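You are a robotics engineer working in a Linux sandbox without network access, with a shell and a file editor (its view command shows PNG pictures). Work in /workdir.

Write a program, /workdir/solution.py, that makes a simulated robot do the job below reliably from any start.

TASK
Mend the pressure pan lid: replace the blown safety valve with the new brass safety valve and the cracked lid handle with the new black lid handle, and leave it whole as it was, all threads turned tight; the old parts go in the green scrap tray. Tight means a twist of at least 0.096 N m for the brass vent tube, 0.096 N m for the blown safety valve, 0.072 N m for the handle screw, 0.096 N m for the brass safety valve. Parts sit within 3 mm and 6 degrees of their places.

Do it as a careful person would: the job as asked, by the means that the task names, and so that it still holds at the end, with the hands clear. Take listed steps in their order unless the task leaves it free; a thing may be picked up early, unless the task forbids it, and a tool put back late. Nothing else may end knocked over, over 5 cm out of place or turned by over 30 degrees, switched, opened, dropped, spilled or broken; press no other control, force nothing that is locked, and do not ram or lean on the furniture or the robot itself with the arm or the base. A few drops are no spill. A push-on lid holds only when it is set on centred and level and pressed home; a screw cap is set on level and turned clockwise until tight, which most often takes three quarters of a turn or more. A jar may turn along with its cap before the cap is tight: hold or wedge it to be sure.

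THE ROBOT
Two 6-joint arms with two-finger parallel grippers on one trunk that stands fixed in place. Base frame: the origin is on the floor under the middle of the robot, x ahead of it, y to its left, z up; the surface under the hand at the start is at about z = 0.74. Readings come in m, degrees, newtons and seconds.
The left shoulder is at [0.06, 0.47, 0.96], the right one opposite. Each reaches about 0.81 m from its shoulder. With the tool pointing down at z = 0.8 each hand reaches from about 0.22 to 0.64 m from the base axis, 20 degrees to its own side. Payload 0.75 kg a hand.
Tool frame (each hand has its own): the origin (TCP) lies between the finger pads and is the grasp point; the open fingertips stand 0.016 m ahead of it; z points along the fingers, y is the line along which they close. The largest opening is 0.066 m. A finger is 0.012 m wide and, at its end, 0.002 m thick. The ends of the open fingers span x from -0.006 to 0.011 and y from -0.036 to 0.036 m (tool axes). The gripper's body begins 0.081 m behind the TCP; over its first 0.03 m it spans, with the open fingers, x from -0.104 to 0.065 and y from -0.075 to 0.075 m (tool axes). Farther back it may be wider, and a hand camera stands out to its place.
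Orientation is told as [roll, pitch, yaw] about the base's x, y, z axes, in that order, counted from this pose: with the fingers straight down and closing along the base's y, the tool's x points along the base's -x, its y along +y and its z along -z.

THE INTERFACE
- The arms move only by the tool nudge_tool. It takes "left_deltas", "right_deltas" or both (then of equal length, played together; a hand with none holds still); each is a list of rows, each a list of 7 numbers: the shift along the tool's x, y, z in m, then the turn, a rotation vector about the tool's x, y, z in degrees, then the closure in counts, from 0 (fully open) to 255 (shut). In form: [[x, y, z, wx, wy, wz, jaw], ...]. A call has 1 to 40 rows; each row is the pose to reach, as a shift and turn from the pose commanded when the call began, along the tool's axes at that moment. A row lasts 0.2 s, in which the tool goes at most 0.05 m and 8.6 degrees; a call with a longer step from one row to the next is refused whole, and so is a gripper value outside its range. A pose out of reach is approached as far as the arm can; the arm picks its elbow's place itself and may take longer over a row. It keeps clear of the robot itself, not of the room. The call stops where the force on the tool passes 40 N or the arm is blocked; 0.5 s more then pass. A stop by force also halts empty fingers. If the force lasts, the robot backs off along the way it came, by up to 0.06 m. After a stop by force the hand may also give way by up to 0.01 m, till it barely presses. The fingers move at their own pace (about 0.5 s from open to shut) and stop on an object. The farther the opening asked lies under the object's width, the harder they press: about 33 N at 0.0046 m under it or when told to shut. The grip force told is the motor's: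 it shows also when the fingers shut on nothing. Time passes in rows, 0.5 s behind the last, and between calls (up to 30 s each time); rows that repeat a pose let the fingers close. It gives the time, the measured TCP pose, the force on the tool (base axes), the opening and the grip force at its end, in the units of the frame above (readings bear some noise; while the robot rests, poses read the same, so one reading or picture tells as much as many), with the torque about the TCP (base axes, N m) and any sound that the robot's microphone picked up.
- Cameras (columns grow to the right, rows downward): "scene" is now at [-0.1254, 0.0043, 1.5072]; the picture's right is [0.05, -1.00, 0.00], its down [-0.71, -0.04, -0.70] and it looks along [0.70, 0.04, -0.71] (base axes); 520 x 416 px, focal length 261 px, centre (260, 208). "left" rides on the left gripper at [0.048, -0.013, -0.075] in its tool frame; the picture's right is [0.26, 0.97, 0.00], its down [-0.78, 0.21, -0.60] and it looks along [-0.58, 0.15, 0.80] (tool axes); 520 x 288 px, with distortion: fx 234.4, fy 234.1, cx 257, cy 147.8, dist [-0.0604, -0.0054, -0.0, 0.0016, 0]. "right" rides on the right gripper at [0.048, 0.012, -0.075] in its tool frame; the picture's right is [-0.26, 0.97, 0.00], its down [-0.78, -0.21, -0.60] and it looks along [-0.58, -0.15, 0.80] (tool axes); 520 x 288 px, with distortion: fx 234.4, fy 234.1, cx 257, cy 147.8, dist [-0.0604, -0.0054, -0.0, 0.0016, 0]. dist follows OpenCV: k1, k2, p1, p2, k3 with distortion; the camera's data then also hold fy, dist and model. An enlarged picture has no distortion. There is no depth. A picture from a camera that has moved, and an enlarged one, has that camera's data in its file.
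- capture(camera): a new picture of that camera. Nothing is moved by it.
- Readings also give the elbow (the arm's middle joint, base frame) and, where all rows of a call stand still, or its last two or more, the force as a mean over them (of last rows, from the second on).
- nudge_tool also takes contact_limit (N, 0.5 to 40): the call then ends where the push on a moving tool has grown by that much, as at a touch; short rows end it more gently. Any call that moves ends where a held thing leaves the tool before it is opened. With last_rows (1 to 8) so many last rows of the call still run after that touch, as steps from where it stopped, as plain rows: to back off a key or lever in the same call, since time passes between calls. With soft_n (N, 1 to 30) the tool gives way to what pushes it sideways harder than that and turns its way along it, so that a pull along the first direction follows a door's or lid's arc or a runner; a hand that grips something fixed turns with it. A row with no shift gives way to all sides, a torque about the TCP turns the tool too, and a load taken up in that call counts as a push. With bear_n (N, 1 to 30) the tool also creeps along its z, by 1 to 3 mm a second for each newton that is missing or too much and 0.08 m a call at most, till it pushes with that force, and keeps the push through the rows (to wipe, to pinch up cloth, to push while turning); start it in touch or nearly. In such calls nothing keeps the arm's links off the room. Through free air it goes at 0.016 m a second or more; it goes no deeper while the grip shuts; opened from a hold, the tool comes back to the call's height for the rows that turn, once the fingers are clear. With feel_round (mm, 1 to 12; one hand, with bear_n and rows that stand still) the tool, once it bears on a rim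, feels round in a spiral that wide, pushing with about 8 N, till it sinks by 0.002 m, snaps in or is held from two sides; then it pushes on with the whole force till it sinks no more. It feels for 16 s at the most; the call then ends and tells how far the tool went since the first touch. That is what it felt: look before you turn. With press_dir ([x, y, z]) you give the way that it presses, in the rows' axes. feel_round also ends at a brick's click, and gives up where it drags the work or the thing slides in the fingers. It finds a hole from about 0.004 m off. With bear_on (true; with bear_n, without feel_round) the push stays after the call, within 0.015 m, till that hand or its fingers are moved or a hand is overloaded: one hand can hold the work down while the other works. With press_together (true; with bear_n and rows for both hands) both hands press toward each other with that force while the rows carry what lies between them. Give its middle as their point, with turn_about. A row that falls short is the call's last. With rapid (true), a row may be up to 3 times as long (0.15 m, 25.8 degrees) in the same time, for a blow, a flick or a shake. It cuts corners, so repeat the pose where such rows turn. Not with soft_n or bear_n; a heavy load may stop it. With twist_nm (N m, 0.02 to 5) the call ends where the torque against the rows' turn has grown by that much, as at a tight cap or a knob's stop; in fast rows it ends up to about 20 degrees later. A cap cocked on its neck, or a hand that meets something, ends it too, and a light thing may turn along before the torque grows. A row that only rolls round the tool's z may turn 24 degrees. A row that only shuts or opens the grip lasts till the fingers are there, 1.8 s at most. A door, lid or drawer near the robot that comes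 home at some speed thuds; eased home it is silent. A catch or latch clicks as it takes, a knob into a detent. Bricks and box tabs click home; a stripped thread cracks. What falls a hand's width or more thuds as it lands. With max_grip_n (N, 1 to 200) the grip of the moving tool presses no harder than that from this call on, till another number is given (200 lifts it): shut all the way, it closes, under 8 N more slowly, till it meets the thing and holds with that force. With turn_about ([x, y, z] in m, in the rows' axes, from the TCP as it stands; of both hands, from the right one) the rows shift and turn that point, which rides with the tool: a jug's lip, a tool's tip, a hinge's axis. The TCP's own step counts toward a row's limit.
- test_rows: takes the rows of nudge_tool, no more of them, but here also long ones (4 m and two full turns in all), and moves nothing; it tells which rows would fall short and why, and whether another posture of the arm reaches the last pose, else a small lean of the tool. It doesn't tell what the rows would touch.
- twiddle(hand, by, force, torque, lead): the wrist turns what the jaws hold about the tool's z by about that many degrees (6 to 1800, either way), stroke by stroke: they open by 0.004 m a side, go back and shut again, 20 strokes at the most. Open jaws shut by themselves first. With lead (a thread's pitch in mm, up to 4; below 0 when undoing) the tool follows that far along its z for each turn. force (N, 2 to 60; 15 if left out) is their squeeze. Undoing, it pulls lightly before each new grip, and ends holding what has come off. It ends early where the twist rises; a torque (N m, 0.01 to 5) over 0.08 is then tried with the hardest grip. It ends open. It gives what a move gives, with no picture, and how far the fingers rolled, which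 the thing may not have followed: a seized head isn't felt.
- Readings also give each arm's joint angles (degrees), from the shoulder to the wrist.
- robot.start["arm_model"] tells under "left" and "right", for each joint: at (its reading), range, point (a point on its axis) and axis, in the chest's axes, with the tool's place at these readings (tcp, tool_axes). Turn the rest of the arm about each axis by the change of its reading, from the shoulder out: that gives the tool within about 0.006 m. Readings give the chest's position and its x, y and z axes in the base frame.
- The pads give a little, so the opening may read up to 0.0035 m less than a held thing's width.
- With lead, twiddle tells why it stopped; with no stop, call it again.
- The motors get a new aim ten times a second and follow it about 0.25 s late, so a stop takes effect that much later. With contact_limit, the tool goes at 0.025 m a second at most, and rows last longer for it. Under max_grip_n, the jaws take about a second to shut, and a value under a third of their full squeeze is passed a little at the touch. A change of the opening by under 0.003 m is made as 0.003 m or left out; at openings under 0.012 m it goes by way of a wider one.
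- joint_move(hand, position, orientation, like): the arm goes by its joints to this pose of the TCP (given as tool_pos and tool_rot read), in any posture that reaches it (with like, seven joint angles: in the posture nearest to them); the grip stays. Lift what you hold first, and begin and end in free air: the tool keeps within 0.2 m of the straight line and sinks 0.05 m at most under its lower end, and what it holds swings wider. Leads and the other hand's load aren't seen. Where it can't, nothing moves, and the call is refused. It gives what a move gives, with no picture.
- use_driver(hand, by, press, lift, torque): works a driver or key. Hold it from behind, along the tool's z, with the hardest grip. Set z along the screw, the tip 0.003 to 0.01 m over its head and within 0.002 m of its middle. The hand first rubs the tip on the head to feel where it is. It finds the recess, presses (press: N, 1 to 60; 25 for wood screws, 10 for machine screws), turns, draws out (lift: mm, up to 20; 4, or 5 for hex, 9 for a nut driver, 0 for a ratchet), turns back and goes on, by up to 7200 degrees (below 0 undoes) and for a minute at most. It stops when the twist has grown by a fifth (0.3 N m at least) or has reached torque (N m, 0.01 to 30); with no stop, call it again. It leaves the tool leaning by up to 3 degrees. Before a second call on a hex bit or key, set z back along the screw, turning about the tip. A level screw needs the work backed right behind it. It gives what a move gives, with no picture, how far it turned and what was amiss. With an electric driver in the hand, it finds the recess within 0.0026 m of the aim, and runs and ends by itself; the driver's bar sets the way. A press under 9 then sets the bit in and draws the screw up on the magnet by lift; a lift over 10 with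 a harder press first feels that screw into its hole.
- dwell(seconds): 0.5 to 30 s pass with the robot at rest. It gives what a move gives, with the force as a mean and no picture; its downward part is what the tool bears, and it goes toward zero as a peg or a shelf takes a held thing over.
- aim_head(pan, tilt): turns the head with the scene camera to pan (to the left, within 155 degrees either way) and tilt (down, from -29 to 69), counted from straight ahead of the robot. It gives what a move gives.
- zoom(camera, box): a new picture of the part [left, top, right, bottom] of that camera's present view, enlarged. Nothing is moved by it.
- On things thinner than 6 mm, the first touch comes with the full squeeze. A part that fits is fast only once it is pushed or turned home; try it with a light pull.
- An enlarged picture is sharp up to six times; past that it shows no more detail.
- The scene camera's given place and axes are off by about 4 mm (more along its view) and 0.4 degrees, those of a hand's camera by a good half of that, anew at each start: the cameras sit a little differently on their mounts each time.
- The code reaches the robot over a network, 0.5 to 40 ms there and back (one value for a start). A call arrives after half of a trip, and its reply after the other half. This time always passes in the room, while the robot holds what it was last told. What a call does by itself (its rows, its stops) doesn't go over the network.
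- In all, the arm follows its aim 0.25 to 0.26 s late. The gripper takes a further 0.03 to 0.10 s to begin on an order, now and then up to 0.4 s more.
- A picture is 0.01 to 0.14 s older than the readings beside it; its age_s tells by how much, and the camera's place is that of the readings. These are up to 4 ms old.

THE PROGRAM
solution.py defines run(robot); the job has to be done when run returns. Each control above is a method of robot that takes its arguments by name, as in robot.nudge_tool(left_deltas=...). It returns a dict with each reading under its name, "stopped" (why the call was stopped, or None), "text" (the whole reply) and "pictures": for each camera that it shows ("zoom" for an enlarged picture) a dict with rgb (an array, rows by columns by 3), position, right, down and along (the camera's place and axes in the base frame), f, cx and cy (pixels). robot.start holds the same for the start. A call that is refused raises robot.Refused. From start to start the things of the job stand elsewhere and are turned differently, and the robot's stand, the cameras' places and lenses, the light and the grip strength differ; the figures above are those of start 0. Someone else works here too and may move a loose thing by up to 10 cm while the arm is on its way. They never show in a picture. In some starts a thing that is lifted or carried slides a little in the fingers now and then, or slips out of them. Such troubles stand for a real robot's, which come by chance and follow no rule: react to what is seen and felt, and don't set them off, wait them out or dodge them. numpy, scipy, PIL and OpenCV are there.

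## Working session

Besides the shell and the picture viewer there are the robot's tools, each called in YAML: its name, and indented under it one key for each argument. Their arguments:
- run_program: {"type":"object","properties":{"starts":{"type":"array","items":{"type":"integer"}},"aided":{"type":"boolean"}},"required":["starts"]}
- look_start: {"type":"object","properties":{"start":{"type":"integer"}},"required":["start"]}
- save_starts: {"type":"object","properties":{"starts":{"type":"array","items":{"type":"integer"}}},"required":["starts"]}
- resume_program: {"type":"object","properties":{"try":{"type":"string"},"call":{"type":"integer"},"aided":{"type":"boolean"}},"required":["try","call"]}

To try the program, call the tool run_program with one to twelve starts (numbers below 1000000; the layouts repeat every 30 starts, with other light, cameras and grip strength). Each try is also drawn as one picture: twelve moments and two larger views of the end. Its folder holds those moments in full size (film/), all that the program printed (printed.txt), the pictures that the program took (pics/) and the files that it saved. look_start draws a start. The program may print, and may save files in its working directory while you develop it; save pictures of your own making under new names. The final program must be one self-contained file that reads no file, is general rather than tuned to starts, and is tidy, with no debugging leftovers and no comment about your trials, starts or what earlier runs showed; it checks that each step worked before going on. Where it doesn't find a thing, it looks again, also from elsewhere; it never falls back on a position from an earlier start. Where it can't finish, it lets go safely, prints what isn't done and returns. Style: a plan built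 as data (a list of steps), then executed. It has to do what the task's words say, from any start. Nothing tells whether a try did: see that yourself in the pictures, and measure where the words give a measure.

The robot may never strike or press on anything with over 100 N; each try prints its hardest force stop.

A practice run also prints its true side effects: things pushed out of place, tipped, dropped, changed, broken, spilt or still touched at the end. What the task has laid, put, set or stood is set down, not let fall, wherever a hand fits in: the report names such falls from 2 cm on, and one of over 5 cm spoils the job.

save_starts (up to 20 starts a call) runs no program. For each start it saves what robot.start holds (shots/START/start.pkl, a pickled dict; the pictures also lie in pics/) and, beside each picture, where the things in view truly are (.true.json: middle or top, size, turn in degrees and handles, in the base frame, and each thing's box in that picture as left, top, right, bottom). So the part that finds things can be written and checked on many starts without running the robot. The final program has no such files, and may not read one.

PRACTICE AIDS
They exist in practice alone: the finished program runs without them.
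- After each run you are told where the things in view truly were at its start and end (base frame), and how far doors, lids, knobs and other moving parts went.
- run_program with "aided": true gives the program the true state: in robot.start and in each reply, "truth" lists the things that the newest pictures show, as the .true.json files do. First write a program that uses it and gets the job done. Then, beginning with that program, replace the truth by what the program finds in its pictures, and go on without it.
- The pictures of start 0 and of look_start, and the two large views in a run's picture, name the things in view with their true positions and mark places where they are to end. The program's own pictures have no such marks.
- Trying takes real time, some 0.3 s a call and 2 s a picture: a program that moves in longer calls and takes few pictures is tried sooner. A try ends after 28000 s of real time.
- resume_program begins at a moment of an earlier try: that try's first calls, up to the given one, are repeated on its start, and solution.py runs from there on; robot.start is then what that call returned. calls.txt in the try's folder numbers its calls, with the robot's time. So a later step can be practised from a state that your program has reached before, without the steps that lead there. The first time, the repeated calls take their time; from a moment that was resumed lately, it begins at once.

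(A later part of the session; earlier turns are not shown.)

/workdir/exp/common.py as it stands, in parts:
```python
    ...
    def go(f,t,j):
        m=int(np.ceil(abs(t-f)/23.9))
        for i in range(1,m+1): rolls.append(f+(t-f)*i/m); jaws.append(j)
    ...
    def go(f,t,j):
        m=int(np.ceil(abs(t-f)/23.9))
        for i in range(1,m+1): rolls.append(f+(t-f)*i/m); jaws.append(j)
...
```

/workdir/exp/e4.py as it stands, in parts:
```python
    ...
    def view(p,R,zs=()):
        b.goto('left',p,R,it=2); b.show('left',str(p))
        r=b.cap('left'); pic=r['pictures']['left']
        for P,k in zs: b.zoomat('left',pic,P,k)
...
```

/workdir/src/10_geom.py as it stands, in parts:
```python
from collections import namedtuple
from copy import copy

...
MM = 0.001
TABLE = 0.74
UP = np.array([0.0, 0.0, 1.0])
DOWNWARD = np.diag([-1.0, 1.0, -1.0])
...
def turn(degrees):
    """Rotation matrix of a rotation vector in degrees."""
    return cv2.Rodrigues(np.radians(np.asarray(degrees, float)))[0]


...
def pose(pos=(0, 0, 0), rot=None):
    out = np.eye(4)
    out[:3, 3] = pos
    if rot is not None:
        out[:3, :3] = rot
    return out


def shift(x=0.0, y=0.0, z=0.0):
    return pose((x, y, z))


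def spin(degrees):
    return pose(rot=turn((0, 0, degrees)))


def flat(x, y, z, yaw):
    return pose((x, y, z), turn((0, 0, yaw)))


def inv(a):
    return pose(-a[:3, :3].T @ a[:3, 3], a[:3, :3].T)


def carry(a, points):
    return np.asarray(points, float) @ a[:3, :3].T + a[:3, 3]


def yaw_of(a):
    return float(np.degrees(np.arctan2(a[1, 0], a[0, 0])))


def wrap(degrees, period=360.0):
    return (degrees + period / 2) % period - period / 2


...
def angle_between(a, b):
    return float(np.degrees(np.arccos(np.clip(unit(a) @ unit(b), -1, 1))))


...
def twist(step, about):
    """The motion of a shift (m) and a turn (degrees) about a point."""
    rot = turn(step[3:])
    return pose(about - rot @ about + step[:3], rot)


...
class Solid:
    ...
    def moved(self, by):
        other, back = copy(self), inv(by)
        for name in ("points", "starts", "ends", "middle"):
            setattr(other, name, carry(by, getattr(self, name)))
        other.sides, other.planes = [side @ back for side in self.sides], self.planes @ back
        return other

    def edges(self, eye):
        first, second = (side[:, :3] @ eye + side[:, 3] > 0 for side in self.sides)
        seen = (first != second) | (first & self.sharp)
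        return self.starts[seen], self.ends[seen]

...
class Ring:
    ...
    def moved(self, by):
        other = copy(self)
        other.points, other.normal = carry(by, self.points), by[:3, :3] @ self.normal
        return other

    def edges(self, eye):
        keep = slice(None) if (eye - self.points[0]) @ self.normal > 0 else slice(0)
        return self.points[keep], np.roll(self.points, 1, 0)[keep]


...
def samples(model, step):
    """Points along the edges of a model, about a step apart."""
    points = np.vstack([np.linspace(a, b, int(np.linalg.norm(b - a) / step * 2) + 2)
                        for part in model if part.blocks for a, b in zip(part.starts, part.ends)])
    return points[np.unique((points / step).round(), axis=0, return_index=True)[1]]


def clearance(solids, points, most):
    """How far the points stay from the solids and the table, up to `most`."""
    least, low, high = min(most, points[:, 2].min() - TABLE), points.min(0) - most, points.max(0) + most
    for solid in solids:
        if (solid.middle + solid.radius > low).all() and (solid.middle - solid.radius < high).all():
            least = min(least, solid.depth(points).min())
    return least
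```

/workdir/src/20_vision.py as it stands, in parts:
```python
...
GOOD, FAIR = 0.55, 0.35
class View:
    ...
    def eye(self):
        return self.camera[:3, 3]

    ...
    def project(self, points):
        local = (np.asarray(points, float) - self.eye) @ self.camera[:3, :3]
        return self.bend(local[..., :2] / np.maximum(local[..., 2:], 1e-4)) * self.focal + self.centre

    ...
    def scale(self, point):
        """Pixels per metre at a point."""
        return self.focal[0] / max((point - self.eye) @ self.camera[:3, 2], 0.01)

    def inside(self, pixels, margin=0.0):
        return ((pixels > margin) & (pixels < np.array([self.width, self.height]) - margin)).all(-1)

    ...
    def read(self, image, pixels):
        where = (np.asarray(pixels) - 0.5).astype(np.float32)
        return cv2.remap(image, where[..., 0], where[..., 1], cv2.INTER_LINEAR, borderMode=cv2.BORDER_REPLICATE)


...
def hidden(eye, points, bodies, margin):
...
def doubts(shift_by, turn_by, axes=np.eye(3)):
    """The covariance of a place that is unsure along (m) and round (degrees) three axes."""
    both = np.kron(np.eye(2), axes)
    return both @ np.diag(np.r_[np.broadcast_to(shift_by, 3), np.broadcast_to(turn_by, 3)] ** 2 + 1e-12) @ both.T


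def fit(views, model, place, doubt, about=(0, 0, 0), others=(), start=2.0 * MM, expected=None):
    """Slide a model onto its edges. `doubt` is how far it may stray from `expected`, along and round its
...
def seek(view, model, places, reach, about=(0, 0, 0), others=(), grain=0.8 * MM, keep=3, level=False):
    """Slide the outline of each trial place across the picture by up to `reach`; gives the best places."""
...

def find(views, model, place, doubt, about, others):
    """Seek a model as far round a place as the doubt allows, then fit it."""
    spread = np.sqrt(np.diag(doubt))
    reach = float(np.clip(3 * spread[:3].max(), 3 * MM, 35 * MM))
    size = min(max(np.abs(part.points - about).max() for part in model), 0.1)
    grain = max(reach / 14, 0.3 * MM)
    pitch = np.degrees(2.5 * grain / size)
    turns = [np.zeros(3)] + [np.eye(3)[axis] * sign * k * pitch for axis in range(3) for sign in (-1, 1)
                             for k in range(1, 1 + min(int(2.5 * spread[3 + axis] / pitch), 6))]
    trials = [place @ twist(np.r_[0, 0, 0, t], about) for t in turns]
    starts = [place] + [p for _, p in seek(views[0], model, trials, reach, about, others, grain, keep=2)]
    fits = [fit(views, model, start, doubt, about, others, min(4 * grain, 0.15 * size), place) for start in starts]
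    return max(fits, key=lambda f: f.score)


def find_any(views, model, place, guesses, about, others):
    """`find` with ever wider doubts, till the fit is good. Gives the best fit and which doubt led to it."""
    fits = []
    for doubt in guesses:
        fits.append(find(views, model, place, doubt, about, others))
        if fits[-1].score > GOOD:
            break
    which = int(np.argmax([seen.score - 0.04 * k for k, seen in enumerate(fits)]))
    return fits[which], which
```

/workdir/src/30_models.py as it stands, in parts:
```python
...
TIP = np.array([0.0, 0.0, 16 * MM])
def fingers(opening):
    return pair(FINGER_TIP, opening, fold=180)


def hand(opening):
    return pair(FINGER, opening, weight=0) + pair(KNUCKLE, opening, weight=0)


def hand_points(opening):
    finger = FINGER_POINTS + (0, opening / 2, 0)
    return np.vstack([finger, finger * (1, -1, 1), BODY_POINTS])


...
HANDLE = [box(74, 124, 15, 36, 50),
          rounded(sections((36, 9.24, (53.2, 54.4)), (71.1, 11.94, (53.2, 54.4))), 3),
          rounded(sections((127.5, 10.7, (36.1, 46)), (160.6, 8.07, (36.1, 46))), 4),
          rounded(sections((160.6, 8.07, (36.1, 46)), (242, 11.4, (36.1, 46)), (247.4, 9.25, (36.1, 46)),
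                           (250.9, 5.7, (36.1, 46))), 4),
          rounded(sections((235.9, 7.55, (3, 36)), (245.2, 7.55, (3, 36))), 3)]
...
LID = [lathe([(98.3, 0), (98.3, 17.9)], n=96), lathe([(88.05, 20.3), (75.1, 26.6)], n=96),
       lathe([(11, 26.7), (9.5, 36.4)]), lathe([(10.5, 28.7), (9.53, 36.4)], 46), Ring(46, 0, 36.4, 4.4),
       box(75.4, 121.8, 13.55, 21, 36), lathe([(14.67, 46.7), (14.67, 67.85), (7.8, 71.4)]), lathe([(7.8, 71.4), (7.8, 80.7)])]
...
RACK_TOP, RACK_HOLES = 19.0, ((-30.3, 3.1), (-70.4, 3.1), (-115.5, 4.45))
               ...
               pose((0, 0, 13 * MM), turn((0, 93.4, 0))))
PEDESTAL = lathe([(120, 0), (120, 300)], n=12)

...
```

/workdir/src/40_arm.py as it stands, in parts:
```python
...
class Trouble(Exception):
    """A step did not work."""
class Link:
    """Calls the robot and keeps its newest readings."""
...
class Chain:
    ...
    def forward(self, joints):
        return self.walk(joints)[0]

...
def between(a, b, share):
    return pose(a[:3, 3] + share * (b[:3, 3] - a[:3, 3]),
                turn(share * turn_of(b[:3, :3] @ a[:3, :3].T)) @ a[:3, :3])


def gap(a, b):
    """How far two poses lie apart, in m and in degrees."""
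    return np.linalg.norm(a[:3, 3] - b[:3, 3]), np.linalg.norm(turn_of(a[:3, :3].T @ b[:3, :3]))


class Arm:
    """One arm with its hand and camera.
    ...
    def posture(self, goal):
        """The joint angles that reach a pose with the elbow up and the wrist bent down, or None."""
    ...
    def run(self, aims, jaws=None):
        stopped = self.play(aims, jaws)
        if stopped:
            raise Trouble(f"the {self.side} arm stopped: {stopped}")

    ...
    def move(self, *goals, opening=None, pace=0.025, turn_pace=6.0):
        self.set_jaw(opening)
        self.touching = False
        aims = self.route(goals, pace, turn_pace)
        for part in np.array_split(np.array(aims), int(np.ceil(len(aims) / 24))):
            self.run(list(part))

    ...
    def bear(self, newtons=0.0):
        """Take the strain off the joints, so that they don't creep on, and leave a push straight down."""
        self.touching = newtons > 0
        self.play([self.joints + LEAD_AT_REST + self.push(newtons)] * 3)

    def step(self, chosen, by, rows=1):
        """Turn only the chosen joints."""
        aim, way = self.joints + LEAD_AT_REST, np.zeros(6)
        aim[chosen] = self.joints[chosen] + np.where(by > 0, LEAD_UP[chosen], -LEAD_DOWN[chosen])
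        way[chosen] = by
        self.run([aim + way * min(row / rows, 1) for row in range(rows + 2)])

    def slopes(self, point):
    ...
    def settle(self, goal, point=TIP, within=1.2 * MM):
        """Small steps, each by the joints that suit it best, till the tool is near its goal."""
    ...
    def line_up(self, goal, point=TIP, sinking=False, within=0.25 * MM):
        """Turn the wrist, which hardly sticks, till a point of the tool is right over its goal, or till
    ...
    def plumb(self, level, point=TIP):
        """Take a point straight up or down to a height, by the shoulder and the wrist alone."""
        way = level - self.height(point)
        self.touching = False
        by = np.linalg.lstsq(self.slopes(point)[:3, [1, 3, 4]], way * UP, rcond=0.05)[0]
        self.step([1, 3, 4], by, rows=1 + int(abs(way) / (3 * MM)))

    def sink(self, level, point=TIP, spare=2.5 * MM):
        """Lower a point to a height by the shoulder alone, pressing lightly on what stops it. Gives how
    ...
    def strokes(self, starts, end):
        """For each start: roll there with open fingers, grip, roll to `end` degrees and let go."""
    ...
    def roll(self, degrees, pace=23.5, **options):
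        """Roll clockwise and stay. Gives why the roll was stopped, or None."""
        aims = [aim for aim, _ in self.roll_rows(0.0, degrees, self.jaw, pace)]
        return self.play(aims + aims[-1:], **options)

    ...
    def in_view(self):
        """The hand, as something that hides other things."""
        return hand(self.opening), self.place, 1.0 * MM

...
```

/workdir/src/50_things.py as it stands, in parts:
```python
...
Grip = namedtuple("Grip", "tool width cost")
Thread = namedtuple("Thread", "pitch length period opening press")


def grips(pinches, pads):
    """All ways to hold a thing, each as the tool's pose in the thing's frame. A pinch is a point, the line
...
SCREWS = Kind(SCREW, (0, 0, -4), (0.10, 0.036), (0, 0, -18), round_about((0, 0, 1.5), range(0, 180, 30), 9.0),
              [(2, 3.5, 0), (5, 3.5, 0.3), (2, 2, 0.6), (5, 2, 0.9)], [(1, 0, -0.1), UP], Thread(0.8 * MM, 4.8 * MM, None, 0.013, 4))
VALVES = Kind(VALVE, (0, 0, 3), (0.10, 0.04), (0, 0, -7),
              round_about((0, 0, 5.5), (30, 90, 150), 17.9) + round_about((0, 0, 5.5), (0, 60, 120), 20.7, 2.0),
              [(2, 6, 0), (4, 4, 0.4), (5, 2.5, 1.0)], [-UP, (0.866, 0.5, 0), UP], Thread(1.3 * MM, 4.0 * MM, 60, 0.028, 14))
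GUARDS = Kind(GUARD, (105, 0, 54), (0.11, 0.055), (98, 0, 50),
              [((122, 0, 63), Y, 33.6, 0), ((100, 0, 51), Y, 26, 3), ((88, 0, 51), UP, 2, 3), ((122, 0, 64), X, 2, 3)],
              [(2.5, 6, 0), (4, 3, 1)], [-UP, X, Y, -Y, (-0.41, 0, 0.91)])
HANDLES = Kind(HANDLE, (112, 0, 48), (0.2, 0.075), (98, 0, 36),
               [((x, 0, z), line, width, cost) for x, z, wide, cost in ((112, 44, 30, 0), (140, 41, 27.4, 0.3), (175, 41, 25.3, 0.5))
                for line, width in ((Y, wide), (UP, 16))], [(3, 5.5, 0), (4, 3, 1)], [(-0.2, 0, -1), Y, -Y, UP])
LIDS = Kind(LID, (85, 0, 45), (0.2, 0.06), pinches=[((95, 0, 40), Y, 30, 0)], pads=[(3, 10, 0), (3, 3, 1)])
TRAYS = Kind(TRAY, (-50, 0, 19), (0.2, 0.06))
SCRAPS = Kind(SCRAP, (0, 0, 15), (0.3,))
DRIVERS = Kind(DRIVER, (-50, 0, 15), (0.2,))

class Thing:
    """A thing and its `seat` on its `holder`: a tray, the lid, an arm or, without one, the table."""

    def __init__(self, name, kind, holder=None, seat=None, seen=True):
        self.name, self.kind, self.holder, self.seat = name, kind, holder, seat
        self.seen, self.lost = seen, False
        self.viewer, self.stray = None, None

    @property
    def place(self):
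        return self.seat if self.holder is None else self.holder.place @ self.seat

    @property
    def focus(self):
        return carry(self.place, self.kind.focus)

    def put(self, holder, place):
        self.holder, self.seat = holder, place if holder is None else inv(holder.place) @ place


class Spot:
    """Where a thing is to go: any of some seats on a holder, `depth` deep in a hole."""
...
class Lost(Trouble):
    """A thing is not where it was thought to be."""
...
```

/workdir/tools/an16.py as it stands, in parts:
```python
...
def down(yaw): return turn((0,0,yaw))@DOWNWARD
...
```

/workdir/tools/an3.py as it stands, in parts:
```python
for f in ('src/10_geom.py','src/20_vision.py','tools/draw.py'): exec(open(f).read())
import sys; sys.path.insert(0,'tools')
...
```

```bash
cd /workdir && python3 - <<'E'
v=open('src/20_vision.py').read()
a=v.index("def find(views"); b=v.index("def find_any(")
v=v[:a]+'''def find(views, model, place, doubt, about, others):
    """Seek a model as far round a place as the doubt allows, then fit it."""
    spread = np.sqrt(np.diag(doubt))
    reach = float(np.clip(3 * spread[:3].max(), 3 * MM, 35 * MM))
    shown = views[0].height / views[0].scale(carry(place, about))
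    size = min(max(np.abs(part.points - about).max() for part in model), shown / 2)
    grain = max(reach / 14, np.radians(spread[3:].max()) * size / 12, 0.3 * MM)
    pitch = np.degrees(2.5 * grain / size)
    turns = [np.zeros(3)] + [np.eye(3)[axis] * sign * k * pitch for axis in range(3) for sign in (-1, 1)
                             for k in range(1, 1 + int(2.5 * spread[3 + axis] / pitch))]
    trials = [place @ twist(np.r_[0, 0, 0, t], about) for t in turns]
    starts = [place] + [p for _, p in seek(views[0], model, trials, reach, about, others, grain, keep=2)]
    fits = [fit(views, model, start, doubt, about, others, min(4 * grain, 0.15 * size), place) for start in starts]
    return max(fits, key=lambda f: f.score)


'''+v[b:]
open('src/20_vision.py','w').write(v)
s=open('src/40_arm.py').read()
s=s.replace('''        way[chosen] = by
        self.run(''','''        way[chosen] = by
        rows = max(rows, int(np.ceil(np.abs(by).sum() / 3)))
        self.run(''')
open('src/40_arm.py','w').write(s)
t=open('src/50_things.py').read()
t=t.replace('''        self.viewer, self.stray = None, None
''','''        self.viewer, self.stray, self.wound = None, None, 0.0
''')
t=t.replace('''Thread = namedtuple("Thread", "pitch length period opening press")
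''','''Thread = namedtuple("Thread", "pitch length period opening rest press twist")
Post = namedtuple("Post", "seat mouth tool half")
''')
t=t.replace("Thread(0.8 * MM, 4.8 * MM, None, 0.013, 4)","Thread(0.8 * MM, 4.8 * MM, None, 0.013, 4, 6, 0.13)").replace("Thread(1.3 * MM, 4.0 * MM, 60, 0.028, 14)","Thread(1.3 * MM, 4.0 * MM, 60, 0.028, 0, 14, 0.2)")
t=t.replace('''

class Thing:''','''

def work_pose(x, z, lean=0.0):
    return shift(x * MM, 0, z * MM) @ pose(rot=turn((0, -lean, 0)) @ DOWNWARD) @ shift(-0.4 * MM, 0, -TIP[2])


INNER = Post(shift(86 * MM, 0, 52 * MM), 52 * MM, work_pose(86, 52), 19)
OUTER = Post(shift(110 * MM, 0, 52 * MM), 52 * MM, work_pose(110, 53.7, 13), 21)
VENT = Post(shift(46 * MM, 0, 36.4 * MM), 36.4 * MM, work_pose(46, 39), 30)


class Thing:''')
open('src/50_things.py','w').write(t)
m=open('src/30_models.py').read()
m=m[:m.index("PEDESTAL =")]
open('src/30_models.py','w').write(m)
E
cat > src/60_bench.py <<'E'


# ---------------------------------------------------------------- the bench: seeing it and moving over it

STILL, NUDGED, UNSURE = (0.7 * MM, 0.4), (2 * MM, 2.0), (9 * MM, 4.0)
IN_HAND = [((1.2 * MM, 0.3 * MM, 1.2 * MM), (1.5, 3, 2)), ((4 * MM, 0.5 * MM, 4 * MM), (4, 14, 8))]
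AT_REST = [((1.5 * MM, 1.5 * MM, 0.6 * MM), (2, 2, 3)), ((8 * MM, 8 * MM, 1.5 * MM), (5, 5, 14))]


class Bench:
    """The two arms and what they know of the things on the table."""

    def __init__(self, robot):
        self.link = Link(robot)
        self.left, self.right = self.arms = Arm(self.link, "left"), Arm(self.link, "right")
        self.lid, self.tray, self.scrap = self.bases = (
            Thing("lid", LIDS), Thing("repair tray", TRAYS), Thing("scrap tray", SCRAPS))
        things = [*self.bases,
                  Thing("cracked handle", HANDLES, self.lid, np.eye(4)),
                  Thing("guard", GUARDS, self.lid, np.eye(4)),
                  Thing("inner screw", SCREWS, self.lid, INNER.seat),
                  Thing("outer screw", SCREWS, self.lid, OUTER.seat),
                  Thing("blown valve", VALVES, self.lid, VENT.seat, seen=False),
                  Thing("new handle", HANDLES, self.tray, shift(-144.4 * MM, 65.9 * MM, 4 * MM)),
                  Thing("screwdriver", DRIVERS, self.tray, shift(0, -62.5 * MM, 4 * MM), seen=False),
                  Thing("new valve", VALVES)]
        self.things = {thing.name: thing for thing in things}
        self.edges = None

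    def other(self, arm):
        return self.right if arm is self.left else self.left

    def known(self, *without):
        """The things whose place is known, but for the given ones and what rides on those."""
        def sure(thing):
            return not isinstance(thing, Thing) or (
                thing.seat is not None and not thing.lost and thing not in without and sure(thing.holder))
        return [thing for thing in self.things.values() if sure(thing)]

    def held(self, arm):
        return next((thing for thing in self.known() if thing.holder is arm), None)

    def solids(self, *without):
        return [part.moved(thing.place) for thing in self.known(*without) if thing.holder not in self.arms
                for part in thing.kind.model if part.blocks]

    def hiders(self, arm, point, *without):
        """What may stand between an arm's camera and a point."""
        return [arm.in_view()] + [(thing.kind.model, thing.place, (0.7 if thing.seen else 2) * MM) for thing in self.known()
                                  if thing not in without and np.linalg.norm(thing.focus - point) < 0.1 + thing.kind.size]

    def whole(self, base, without=None):
        """The parts that have been seen to ride on a tray or the lid, and the model of it with them."""
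        riders = [thing for thing in self.known(without) if thing.holder is base and thing.seen]
        return riders, base.kind.model + [part for thing in riders for part in moved(thing.kind.model, thing.seat)]

    # ------------------------------------------------------------ the hand cameras

    def sight(self, arm, views, base, point, without=None):
        """Correct the place of a tray or the lid, and the arm's joint offsets. Tells whether it was there."""
        riders, model = self.whole(base, without)
        strays = [base.stray, UNSURE] if base.viewer is arm else [UNSURE]
        seen = arm.sight(views, model, base.place, carry(inv(base.place), point), strays, self.hiders(arm, point, base, *riders))
        if seen.score >= FAIR:
            base.seat, base.viewer, base.stray = seen.place, arm, STILL
        return seen.score >= FAIR

    def refit(self, arm, views, thing, slacks):
        """Correct the place of a part. `slacks` say how far it may have shifted and turned: along the tool's
        axes if it is held, else along the table's. Tells whether it was there."""
        axes = thing.place[:3, :3].T @ (arm.place[:3, :3] if thing.holder is arm else np.eye(3))
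        seen, _ = find_any(views, thing.kind.model, thing.place, [doubts(*slack, axes) for slack in slacks],
                           thing.kind.focus, self.hiders(arm, thing.focus, thing))
        if seen.score >= FAIR:
            thing.put(thing.holder, seen.place)
            thing.seen, thing.viewer = True, arm
        return seen.score >= FAIR

    def examine(self, arm, thing, slacks=AT_REST):
        """Look at a thing from where the hand is, and at what it lies on."""
        views = arm.views(thing.focus, *thing.kind.spans)
        base = thing if thing in self.bases else thing.holder
        if base in self.bases and not self.sight(arm, views, base, thing.focus, None if base is thing else thing):
            raise Lost(base)
        if base is None and thing.viewer is not arm:
            slacks = slacks[1:]
        if base is not thing and not self.refit(arm, views[::-1] if base and thing.seen else views, thing, slacks):
            raise Lost(thing)

    def vantage(self, arm, point, height, side=0.0):
        """A pose from which the hand's camera has a clear view of a point."""
        way = point - arm.chain.points[0]
        facing = pose(point, turn((0, 0, np.degrees(np.arctan2(way[1], way[0])))))
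        poses = [facing @ pose(rot=turn((0, -lean, 0))) @ spin(side) @ pose(rot=DOWNWARD) @ shift(0, 0, -height - TIP[2])
                 for lean in (0, 12, 24, 36)]
        strains = [arm.strain(tool) + 0.5 * k for k, tool in enumerate(poses)]
        return poses[int(np.argmin(strains))]

    def visit(self, arm, thing):
        if thing.holder is None and thing not in self.bases and arm.learnt_at is None:
            self.visit(arm, min(self.bases, key=lambda base: arm.distance(base.focus)))
        self.travel(arm, self.vantage(arm, thing.focus, 0.06 if arm.learnt_at is not None else 0.09), 0.06)
        self.examine(arm, thing)

    # ------------------------------------------------------------ moving

    def outline(self, arm, opening=None):
        """Points of the hand and of what it holds, in the tool's frame."""
        thing = self.held(arm)
        if thing:
            return np.vstack([hand_points(arm.opening), carry(thing.seat, thing.kind.points)])
        return np.vstack([hand_points(arm.opening), hand_points(opening or arm.opening)])

    def travel(self, arm, goal, opening=None):
        """Go up, across and down again, no higher than it takes to clear everything."""
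        if self.other(arm).distance(self.other(arm).place[:3, 3]) > 0.3 and not self.parking:
            self.park(self.other(arm))
        end = arm.posture(goal)
        if end is None:
            raise Trouble(f"a place is out of the {arm.side} arm's reach")
        start, points, solids = arm.place, self.outline(arm, opening), self.solids()
        shares = np.linspace(0, 1, 2 + int(max(gap(start, goal)[0] / 0.02, np.abs(end - arm.joints).max() / 6)))
        path = [arm.chain.forward(arm.joints + arm.offsets + share * (end - arm.joints)) for share in shares]
        margin, level = (14 if self.held(arm) else 22) * MM, min(start[2, 3], goal[2, 3])
        for share, tool in zip(shares, path):
            tool[2, 3] = max(level, start[2, 3] + share * (goal[2, 3] - start[2, 3]))
            while clearance(solids, carry(tool, points), margin) < margin:
                level = tool[2, 3] = tool[2, 3] + 4 * MM
        for tool in path:
            tool[2, 3] = max(tool[2, 3], level)
        if level > start[2, 3] + 3 * MM:
            arm.move(path[0], pace=0.012)
        arm.move(*path[1:], opening=opening)
        if level > goal[2, 3] + 3 * MM:
            arm.move(goal, pace=0.012)

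    parking = False

    def park(self, arm):
        """Take an arm out of the way and out of the head camera's view."""
        goal = pose(arm.chain.points[0] * (1, 1.17, 0) + (0.22, 0, 1.08), DOWNWARD)
        if gap(arm.place, goal)[0] > 0.04:
            self.parking = True
            try:
                if arm.height() < TABLE + 0.12:
                    arm.move(shift(0, 0, 0.05) @ arm.place, pace=0.012)
                self.travel(arm, goal)
            finally:
                self.parking = False

    # ------------------------------------------------------------ finding room

    def room(self, points, solids, on_table):
        """How far points lie, seen from above, from what stands higher than they do and from the table's edge."""
        out = -(points[:, :2] @ self.edges[:, :2].T + self.edges[:, 2]).max(1) if on_table else np.ones(len(points))
        for solid in solids:
            if solid.points[:, 2].max() > points[0, 2]:
                out = np.minimum(out, solid.depth(points))
        return out

    def free_seats(self, thing, holder, rest, arms):
        """For each of eight headings the best free seat on a tray's floor or the table, the best first."""
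        if holder:
            half, frame = holder.kind.model[0].points.max(0) - 0.025, holder.place @ shift(0, 0, 4 * MM)
        else:
            half, frame = (0.24, 0.5), shift(0.44, 0.1, TABLE)
        grid = np.array([(x, y, 0) for x in np.arange(-half[0], half[0], 0.015) for y in np.arange(-half[1], half[1], 0.015)])
        middles, solids = carry(frame, grid), self.solids(thing)
        effort = np.linalg.norm(middles - thing.focus, axis=1) / 0.3
        for arm in arms:
            effort += (np.maximum(np.abs(arm.distance(middles) - 0.4) - 0.09, 0) / 0.05) ** 2
        options = []
        for heading in range(0, 360, 45):
            shadow = carry(spin(heading) @ rest, thing.kind.points) * (1, 1, 0)
            shadow = shadow[np.unique((shadow / 0.018).round(), axis=0, return_index=True)[1]] + 5 * MM * UP
            room = self.room(carry(frame, (grid[:, None] + shadow).reshape(-1, 3)), solids, holder is None)
            cost = effort + (np.maximum(0.04 - room.reshape(len(grid), -1).min(1), 0) / 0.009) ** 2
            seat = frame @ flat(*grid[cost.argmin()], heading) @ rest
            options.append((cost.min(), inv(holder.place) @ seat if holder else seat))
        options.sort(key=lambda option: option[0])
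        return [seat for cost, seat in options if cost < options[0][0] + 2]
E
cat > src/70_handling.py <<'E'


# ---------------------------------------------------------------- picking up and putting down

Choice = namedtuple("Choice", "cost grip opening seat")
SPIRAL = [(0, 0, 0)] * 2 + [(r * np.cos(a), r * np.sin(a), 0) for r, n in ((0.9 * MM, 5), (1.9 * MM, 8))
                            for a in np.arange(n) * 2 * np.pi / n]


def leaning(tool):
    """What it costs to lean the hand so far."""
    lean, sideways = np.degrees(np.arccos(np.clip(-tool[2, 2], -1, 1))), np.degrees(np.arcsin(min(abs(tool[2, 1]), 1)))
    return (lean / 22) ** 2 + (sideways / 9) ** 2 if lean < 56 else np.inf


def crowding(arm, tool, width, solids, own):
    """What it costs to close or open the fingers on a thing there, and the opening to use."""
    best = np.inf, None
    if clearance(solids + own, carry(tool, hand_points(width + 2.5 * MM)), MM) < 0.2 * MM:
        return best
    strain = arm.strain(tool)
    for side, extra in ((7 * MM, 0.0), (3 * MM, 1.0)):
        opening = max(width + 2 * side, 0.014)
        points = carry(tool, hand_points(opening))
        if strain + extra < best[0] and clearance(solids + own, points, MM) > 0.2 * MM:
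            room = min(clearance(solids, points + height * MM * UP, 6 * MM) for height in (4, 11, 20, 35))
            if room > MM:
                best = min(best, (strain + extra + ((6 * MM - room) / (2.5 * MM)) ** 2, opening), key=lambda b: b[0])
    return best


class Hands(Bench):
    """Takes things from wherever they lie to wherever they are to go."""

    def choose(self, arm, thing, place, spot):
        """The grip that suits best both to take a thing at a place and to put it at a spot, or None."""
        solids, model = self.solids(thing), [part for part in self.whole(thing)[1] if part.blocks]
        places = [place] + [spot.place(seat) for seat in spot.seats]
        owns, ranked, picks = [moved(model, where) for where in places], [], {}
        for index, grip in enumerate(thing.kind.grips):
            cost = grip.cost + leaning(place @ grip.tool)
            if cost < np.inf:
                ranked += [(cost + leaning(places[k] @ grip.tool), index, k) for k in range(1, len(places))]
        best = Choice(30.0, None, None, None)
        for cost, index, k in sorted(ranked):
            if cost > best.cost - 0.3:
                break
            grip = thing.kind.grips[index]
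            if index not in picks:
                picks[index] = crowding(arm, place @ grip.tool, grip.width, solids, owns[0])
            cost += picks[index][0]
            if cost < best.cost - 0.3:
                cost += crowding(arm, places[k] @ grip.tool, grip.width, solids, owns[k])[0]
                best = min(best, Choice(cost, grip, picks[index][1], spot.seats[k - 1]), key=lambda c: c.cost)
        return best if best.grip else None

    def choose_seat(self, arm, thing, spot):
        """The seat of a spot that suits best for a thing as it is held, or None."""
        solids, options = self.solids(), []
        for seat in spot.seats:
            tool = spot.place(seat) @ inv(thing.seat)
            if leaning(tool) < np.inf:
                cost, opening = crowding(arm, shift(0, 0, 1.5 * MM) @ tool, arm.opening + 1.5 * MM, solids, [])
                options.append(Choice(cost + leaning(tool) + gap(arm.place, tool)[1] / 180, None, opening, seat))
        return min((choice for choice in options if choice.cost < 30), key=lambda c: c.cost, default=None)

    def approach(self, arm, thing, tool, opening, slacks=AT_REST):
        """Bring the open fingers round a thing, looking on the way. `tool` gives their newest goal."""
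        top = carry(thing.place, thing.kind.points)
        top = top[np.linalg.norm((top - carry(tool(), TIP))[:, :2], axis=1) < 0.03, 2].max()
        over = top - carry(tool(), TIP)[2] + 6 * MM
        self.travel(arm, shift(0, 0, over + 0.025) @ tool(), opening)
        self.examine(arm, thing, slacks)
        arm.move(shift(0, 0, over + 2 * MM) @ tool(), pace=0.008)
        for _ in range(3):
            arm.settle(shift(0, 0, over) @ tool())
            self.examine(arm, thing, slacks)
            if np.linalg.norm(arm.miss(tool(), TIP)[:2]) < 2.5 * MM:
                break
        self.descend(arm, tool())

    def descend(self, arm, goal):
        level = carry(goal, TIP)[2]
        if arm.height() > level + 3 * MM:
            arm.line_up(goal, within=0.5 * MM)
            arm.plumb(level + 2 * MM)
        arm.line_up(goal, sinking=True)
        arm.sink(level, spare=0.0)

    def seize(self, arm, thing, choice):
        self.approach(arm, thing, lambda: thing.place @ choice.grip.tool, choice.opening)
        if not -6 * MM < arm.grip(0.0) - choice.grip.width < 3 * MM or arm.opening < 0.5 * MM:
            self.withdraw(arm, choice.opening)
            raise Trouble(f"the fingers missed the {thing.name}")

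    def withdraw(self, arm, opening):
        arm.grip(opening)
        arm.plumb(arm.height() + 0.018)

    def take(self, arm, thing, choice):
        self.seize(arm, thing, choice)
        holder, place, across = thing.holder, thing.place, carry(arm.place, (0, 0, 0.01))
        line = arm.place[:3, 1]
        thing.put(arm, pose(line * (line @ (across - carry(place @ choice.grip.tool, (0, 0, 0.01))))) @ place)
        thing.wound = 0.0
        if holder:
            holder.stray = NUDGED
        arm.plumb(arm.height() + 0.022)
        self.check_hold(arm, thing)

    def check_hold(self, arm, thing, views=None):
        """See how a thing sits in the fingers."""
        if arm.opening < 0.5 * MM:
            raise Trouble(f"the {thing.name} has slipped out of the fingers")
        if not self.refit(arm, views or arm.views(thing.focus, thing.kind.spans[-1]), thing, IN_HAND):
            raise Trouble(f"the {thing.name} has shifted in the fingers")

    def lookout(self, arm, thing, above, target):
        """A pose near `above` from which a held thing hides little of its target."""
        marks = target + MM * np.array([(x, y, 0.5) for x in range(-16, 17, 8) for y in range(-16, 17, 8)])
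        points, solids, options = self.outline(arm), self.solids(), []
        ahead, aside = np.cross(above[:3, 1], -UP), above[:3, 1] * (1, 1, 0)
        for x, y in product((0, -0.022), (0, -0.035, 0.035)):
            tool = pose(x * ahead + y * aside) @ above
            arm.lens.camera = tool @ arm.mount
            shown = arm.lens.inside(arm.lens.project(marks), 12) & ~hidden(
                arm.lens.eye, marks, [(hand(arm.opening), tool), (thing.kind.model, tool @ thing.seat)], MM)
            if clearance(solids, carry(tool, points), 0.01) > 8 * MM:
                options.append((shown.mean() - np.hypot(x, y) * 4 - 0.05 * arm.strain(tool), tool))
        return max(options, key=lambda option: option[0], default=(0, above))[1]

    def put(self, arm, thing, spot, choice):
        """Set a held thing down, or into its hole, and let go."""
        base, seat, depth = spot.holder, choice.seat, spot.depth

        def goal(height):
            return shift(0, 0, height) @ spot.place(seat) @ inv(thing.seat)

        def foot():
            return carry(thing.seat, thing.kind.foot)

        def mouth():
            return carry(spot.place(seat), thing.kind.foot) + depth * UP

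        self.travel(arm, self.lookout(arm, thing, goal(depth + 0.035), mouth()))
        if base and not self.sight(arm, arm.views(mouth(), 0.16, 0.06), base, mouth()):
            raise Lost(base)
        self.check_hold(arm, thing)
        self.travel(arm, goal(depth + 0.022))
        arm.move(goal(depth + 7 * MM), pace=0.006)
        for nudge in SPIRAL:
            arm.settle(goal(depth + 3.5 * MM), foot())
            for _ in range(3 if base is self.lid or depth else 0):
                views = arm.views(carry(arm.place, foot()), *thing.kind.spans)
                if base:
                    self.sight(arm, views, base, mouth())
                self.check_hold(arm, thing, views[::-1])
                if np.abs(arm.miss(goal(depth + 3.5 * MM), foot()) / ([2 * MM] * 3 + [2.5] * 3)).max() < 1:
                    break
                arm.settle(goal(depth + 3.5 * MM), foot())
            arm.line_up(pose(nudge) @ goal(depth), foot(), sinking=True)
            entry = min(depth, 4 * MM)
            if arm.sink(mouth()[2] - (entry or 0.7 * MM), foot()) < (entry - 1.6 * MM if depth else 4 * MM):
                if depth > entry:
                    arm.plumb(mouth()[2] - depth + MM, foot())
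                if not depth or arm.sink(mouth()[2] - depth, foot(), spare=1.5 * MM) < max(2 * MM, depth / 3):
                    break
            arm.plumb(mouth()[2] + 3.5 * MM, foot())
        else:
            raise Trouble(f"the {thing.name} does not go into its place")
        arm.bear(2)
        thing.put(base, pose(carry(spot.place(seat), thing.kind.foot) - carry(arm.place, foot())) @ thing.place
                  if depth else pose(UP * (mouth()[2] - arm.height(foot()))) @ thing.place)
        self.withdraw(arm, choice.opening)
        if base:
            base.stray = NUDGED
        self.examine(arm, thing)

    def stopovers(self, thing, arms, spot):
        """Spots to take a new grip at, first those where a thing lies most nearly as it has to end."""
        wanted = spot.place(spot.seats[0])[2, :3]
        if thing.kind.thread and wanted[2] > 0.9 and spot.holder is self.lid:
            yield self.rack(thing)
        for rest in sorted(thing.kind.rests, key=lambda rest: angle_between(rest[2, :3], wanted)):
            for seat in self.free_seats(thing, None, rest, arms):
                yield Spot(None, [seat])

    def rack(self, thing):
        """The first hole of the rack that is free and takes a screw or valve."""
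        holes = RACK_HOLES[2:] if thing.kind is VALVES else RACK_HOLES[1::-1]
        others = [other.focus for other in self.known(thing)
                  if other.kind.thread and other.holder not in self.arms]
        x = max((x * MM for x, _ in holes),
                key=lambda x: min([0.012] + [np.linalg.norm(carry(self.tray.place, (x, 0, 0.02)) - p) for p in others]))
        depth = min(-thing.kind.foot[2], (RACK_TOP - 4) * MM)
        height = RACK_TOP * MM - depth - thing.kind.foot[2]
        return Spot(self.tray, [flat(x, 0, height, heading) for heading in range(0, 360, 30)], depth)

    def next_leg(self, thing, arm, spot, choose):
        """Which hand takes a thing where next on its way to a spot. `choose` tells how a leg can be done."""
        direct, fallback = choose(arm, spot), None
        if direct:
            return arm, spot, direct
        for helper in (arm, self.other(arm)):
            if helper.distance(thing.focus) < 0.72:
                for stop in self.stopovers(thing, {helper, arm}, spot):
                    choice = choose(helper, stop)
                    if choice and self.choose(arm, thing, stop.place(choice.seat), spot):
                        return helper, stop, choice
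                    fallback = fallback or choice and (helper, stop, choice)
        if not fallback:
            raise Trouble(f"no hand finds a way to take the {thing.name} there")
        return fallback

    def bring(self, thing, arm, spot):
        """Take a thing to a spot, with a stop to turn it or to change hands where that is needed."""
        for _ in range(5):
            if thing.holder not in self.arms:
                viewer = min(self.arms, key=lambda one: one.distance(thing.focus) - 0.12 * (one is arm))
                if gap(viewer.place, pose(thing.focus))[0] > 0.06 or thing.viewer is not viewer:
                    self.visit(viewer, thing)
                helper, _, choice = self.next_leg(thing, arm, spot, lambda one, stop: self.choose(one, thing, thing.place, stop))
                if helper is not viewer:
                    self.visit(helper, thing)
                self.take(helper, thing, choice)
            helper, stop, choice = self.next_leg(thing, arm, spot,
                                                 lambda one, stop: thing.holder is one and self.choose_seat(one, thing, stop))
            self.put(helper, thing, stop, choice)
            if stop is spot:
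                return
        raise Trouble(f"the {thing.name} could not be turned the right way up")

    def drag_lid(self, goal):
        """Slide the lid along the table."""
        arm, lid = self.left, self.lid
        choice = self.choose(arm, lid, lid.place, Spot(None, [goal]))
        if not choice:
            raise Trouble("the lid is out of reach")
        self.seize(arm, lid, choice)
        hold = inv(arm.place) @ lid.place
        try:
            arm.move(shift(0, 0, MM) @ goal @ inv(hold), pace=0.006, turn_pace=1.5)
            arm.bear()
        finally:
            there = arm.place @ hold
            lid.seat = pose(carry(there, lid.kind.focus) * (1, 1, 0) + TABLE * UP) @ spin(yaw_of(there)) @ pose(
                -lid.kind.focus * (1, 1, 0))
            lid.stray = (3 * MM, 3.0)
            self.withdraw(arm, choice.opening)
        self.examine(arm, lid)

    def can_slide(self, goal):
        """Whether the lid has room to slide to a place."""
        shadow = np.vstack([samples(LID[:1], 0.02), samples(HANDLE, 0.02)]) * (1, 1, 0) + 9 * MM * UP
        solids = self.solids(self.lid)
        rooms = [self.room(carry(between(self.lid.place, goal, share), shadow), solids, True).min()
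                 for share in np.linspace(0, 1, 5)]
        return min(rooms) > min(0.018, rooms[0] - 2 * MM)
E
cat > src/80_job.py <<'E'


# ---------------------------------------------------------------- the steps of the job

class Job(Hands):
    """Each step first sees what is left of it to do, so that it can be tried again."""

    home = None

    def pull_in(self):
        """Slide the lid to where the left hand can stand upright over its screws."""
        arm, lid = self.left, self.lid
        self.visit(arm, lid)
        self.home = lid.place if self.home is None else self.home

        def beyond(place):
            return max(arm.distance(carry(place, post.seat[:3, 3])) for post in (OUTER, VENT)) - 0.52

        def cost(place):
            far = self.right.distance(carry(place, (0.175, 0, 0))) - 0.58
            return (gap(place, lid.place)[0] / 0.1 + (gap(place, lid.place)[1] / 30) ** 2
                    + (max(beyond(place), 0) / 0.01) ** 2 + (max(far, 0) / 0.04) ** 2)

        if beyond(lid.place) > 0.018:
            options = [shift(x * MM, y * MM) @ lid.place @ spin(turned)
                       for x, y, turned in product(range(-160, 21, 10), range(-60, 161, 10), range(-24, 25, 8))]
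            self.drag_lid(next(place for place in sorted(options, key=cost) if self.can_slide(place)))
            if beyond(lid.place) > 0.035:
                raise Trouble("the lid is still too far away")

    def put_back(self):
        """Slide the lid to where it stood."""
        distance, angle = gap(self.lid.place, self.home)
        if (distance > 0.015 or angle > 8) and self.can_slide(self.home):
            self.drag_lid(self.home)

    def store(self, part, side, tray):
        """Set a part down in a tray."""
        arm, tray = getattr(self, side), self.things[tray]
        if part.holder is not tray:
            self.bring(part, arm, Spot(tray, self.free_seats(part, tray, part.kind.rests[0], [arm])))

    def shelve(self, part):
        """Stand a screw in the rack."""
        if part.holder is not self.tray or part.seat[2, 2] < 0.95:
            self.bring(part, self.left, self.rack(part))

    def misfit(self, part):
        """How far the screw holes of the handle or the guard lie from their places on the lid."""
        holes = np.array([INNER.seat[:3, 3], OUTER.seat[:3, 3]])
        return np.linalg.norm(carry(part.seat, holes) - holes, axis=1).max() if part.holder is self.lid else np.inf

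    def mount(self, part, depth, within):
        """Put the handle or the guard in its place on the lid."""
        if self.misfit(part) > within * MM:
            self.bring(part, self.left, Spot(self.lid, [np.eye(4)], depth * MM))
        if self.misfit(part) > within * MM:
            raise Trouble(f"the {part.name} does not sit in its place")

    def stands(self, part, post):
        off = part.seat[:3, 3] - post.seat[:3, 3]
        return (part.holder is self.lid and np.linalg.norm(off[:2]) < 2.5 * MM and part.seat[2, 2] > 0.97
                and off[2] < part.kind.thread.length + 3.5 * MM)

    def insert(self, part, post):
        """Stand a screw or valve in its hole, on the start of its thread."""
        if not self.stands(part, post):
            seat = shift(0, 0, part.kind.thread.length) @ post.seat
            self.bring(part, self.left, Spot(self.lid, [seat @ spin(heading) for heading in range(0, 360, 30)],
                                             post.mouth - carry(seat, part.kind.foot)[2]))
        if not self.stands(part, post):
            raise Trouble(f"the {part.name} does not stand in its hole")

    # ------------------------------------------------------------ turning

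    def engage(self, part, post):
        """Have the open fingers round a screw or valve. Gives by how much they are to roll to face its flats."""
        arm, thread = self.left, part.kind.thread
        slacks = [((0.5 * MM, 0.5 * MM, 1.5 * MM), (2, 2, 13 if thread.period else 0.1))]

        def tool():
            return self.lid.place @ post.tool

        fresh = gap(arm.place, tool())[0] > 8 * MM
        if fresh:
            self.approach(arm, part, tool, thread.opening, slacks)
        else:
            self.examine(arm, part, slacks)
            miss = arm.miss(tool(), TIP)
            fresh = np.linalg.norm(miss[:2]) > MM or abs(miss[2]) > 1.5 * MM or abs(miss[5]) > 3
            if fresh:
                arm.plumb(carry(tool(), TIP)[2] + 3 * MM)
                arm.settle(shift(0, 0, 2.5 * MM) @ tool())
                self.descend(arm, tool())
        if fresh and thread.rest:
            arm.sink(carry(tool(), TIP)[2] - MM, spare=1.5 * MM)
        arm.bear(thread.rest)
        return wrap(yaw_of(arm.place) - yaw_of(part.place) - 180, thread.period) if thread.period else None

    def wind(self, part, post, degrees):
        """Note that a part has been turned clockwise by so much."""
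        thread, wound = part.kind.thread, part.wound + degrees
        height = np.clip(part.seat[2, 3] - post.seat[2, 3] - degrees / 360 * thread.pitch, 0, thread.length)
        part.seat, part.wound = shift(0, 0, height) @ post.seat @ spin(yaw_of(part.seat) - degrees), wound
        self.lid.stray = NUDGED

    def spin_on(self, part, post, degrees):
        """Turn a part that runs easily by about so many degrees clockwise."""
        sign, end = np.sign(degrees), part.wound + degrees
        while sign * (end - part.wound) > 0:
            flats = self.engage(part, post)
            count = int(min(np.ceil(abs(end - part.wound) / (2 * post.half)), 14))
            starts = [-sign * post.half if flats is None else flats] + [-sign * post.half] * (count - 1)
            self.left.strokes(starts, sign * post.half)
            self.wind(part, post, sum(sign * post.half - start for start in starts))

    def wrench(self, part, post, sign, **options):
        """One slow stroke with the lid pressed down. Tells whether it was stopped, and how far the lid came along."""
        arm, thread, flats = self.left, part.kind.thread, self.engage(part, post)
        start = -sign * post.half if flats is None else flats - sign * thread.period * (sign * flats > 0.6 * post.half)
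        middle, heading = arm.joints[5], yaw_of(self.lid.place)
        arm.roll(start)
        if not 5 * MM < arm.grip(0.0) < thread.opening - 3 * MM:
            self.withdraw(arm, thread.opening)
            raise Lost(part)
        arm.bear(thread.press)
        before = yaw_of(arm.place)
        stopped = arm.roll(sign * post.half - start, pace=5.0, **options)
        self.wind(part, post, wrap(before - yaw_of(arm.place)))
        arm.bear(thread.rest)
        arm.grip(thread.opening)
        self.lid.stray = (2 * MM, 0.5 * post.half)
        self.examine(arm, self.lid)
        along = wrap(heading - yaw_of(self.lid.place))
        self.wind(part, post, -along)
        arm.roll(wrap(yaw_of(arm.place) - yaw_of(self.lid.place @ post.tool)))
        return bool(stopped), sign * along

    def is_free(self, part, post):
        """Lift a part a little, and see whether the lid stays behind."""
        arm, lid, thread, flats = self.left, self.lid, part.kind.thread, self.engage(part, post)
        if flats:
            arm.roll(flats)
        if arm.grip(0.0) < 5 * MM:
            self.withdraw(arm, thread.opening)
            raise Lost(part)
        start = arm.place
        arm.plumb(arm.height() + (2.5 if thread.period else 5) * MM)
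        riders, model = self.whole(lid, part)
        views, others = arm.views(part.focus, 0.06), self.hiders(arm, part.focus, lid, *riders)
        scores = [fit(views, model, place, doubts(0.4 * MM, 0.7), post.seat[:3, 3], others, 0.5 * MM).score
                  for place in (lid.place, pose(UP * (arm.place - start)[2, 3]) @ lid.place)]
        arm.plumb(carry(start, TIP)[2])
        arm.bear()
        self.withdraw(arm, thread.opening)
        lid.stray = NUDGED
        return scores[0] > scores[1]

    def undo(self, part, post):
        """Unscrew a part till it stands loose in its hole."""
        if not self.stands(part, post):
            return
        full = 360 * part.kind.thread.length / part.kind.thread.pitch
        for _ in range(6):
            if part.wound < -50:
                break
            self.wrench(part, post, -1)
        self.spin_on(part, post, min(-1.08 * full - 60 - part.wound, -300))
        if not self.is_free(part, post):
            raise Trouble(f"the {part.name} is not free yet")

    def run_down(self, part, post):
        """Screw a part in till shortly before its seat."""
        full = 360 * part.kind.thread.length / part.kind.thread.pitch
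        if part.wound < full - 150:
            self.spin_on(part, post, full - 150 - part.wound)

    def tighten(self, part, post):
        """Turn a part till it has stopped the wrist, or taken the lid along, twice in a row."""
        firm = 0
        for _ in range(int(600 / post.half)):
            stopped, along = self.wrench(part, post, 1, twist_nm=part.kind.thread.twist)
            firm = firm + 1 if stopped or along > 8 else 0
            if firm == 2:
                part.seat = post.seat @ spin(yaw_of(part.seat))
                return self.withdraw(self.left, part.kind.thread.opening)
        raise Trouble(f"the {part.name} does not get tight")
E
cat > src/90_plan.py <<'E'


# ---------------------------------------------------------------- the plan

Step = namedtuple("Step", "text skill part details", defaults=(None, ()))
PLAN = [
    Step("find the things", Job.survey),
    Step("pull the lid within reach", Job.pull_in),
    Step("undo the outer screw", Job.undo, "outer screw", (OUTER,)),
    Step("undo the inner screw", Job.undo, "inner screw", (INNER,)),
    Step("stand the inner screw in the rack", Job.shelve, "inner screw"),
    Step("stand the outer screw in the rack", Job.shelve, "outer screw"),
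    Step("lay the guard in the repair tray", Job.store, "guard", ("left", "repair tray")),
    Step("lay the cracked handle in the scrap tray", Job.store, "cracked handle", ("right", "scrap tray")),
    Step("undo the blown valve", Job.undo, "blown valve", (VENT,)),
    Step("put the blown valve in the scrap tray", Job.store, "blown valve", ("right", "scrap tray")),
    Step("stand the new valve in its hole", Job.insert, "new valve", (VENT,)),
    Step("screw the new valve in", Job.run_down, "new valve", (VENT,)),
    Step("tighten the new valve", Job.tighten, "new valve", (VENT,)),
    Step("put the new handle on", Job.mount, "new handle", (5.4, 2.0)),
    Step("put the guard on", Job.mount, "guard", (0.0, 1.3)),
    Step("stand the outer screw in its hole", Job.insert, "outer screw", (OUTER,)),
    Step("stand the inner screw in its hole", Job.insert, "inner screw", (INNER,)),
    Step("screw the inner screw in", Job.run_down, "inner screw", (INNER,)),
    Step("screw the outer screw in", Job.run_down, "outer screw", (OUTER,)),
    Step("tighten the outer screw", Job.tighten, "outer screw", (OUTER,)),
    Step("tighten the inner screw", Job.tighten, "inner screw", (INNER,)),
    Step("slide the lid back", Job.put_back),
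]
E
sed -i 's/^from copy import copy/from copy import copy\nfrom itertools import product/' src/10_geom.py
```

```text
(no output)
```

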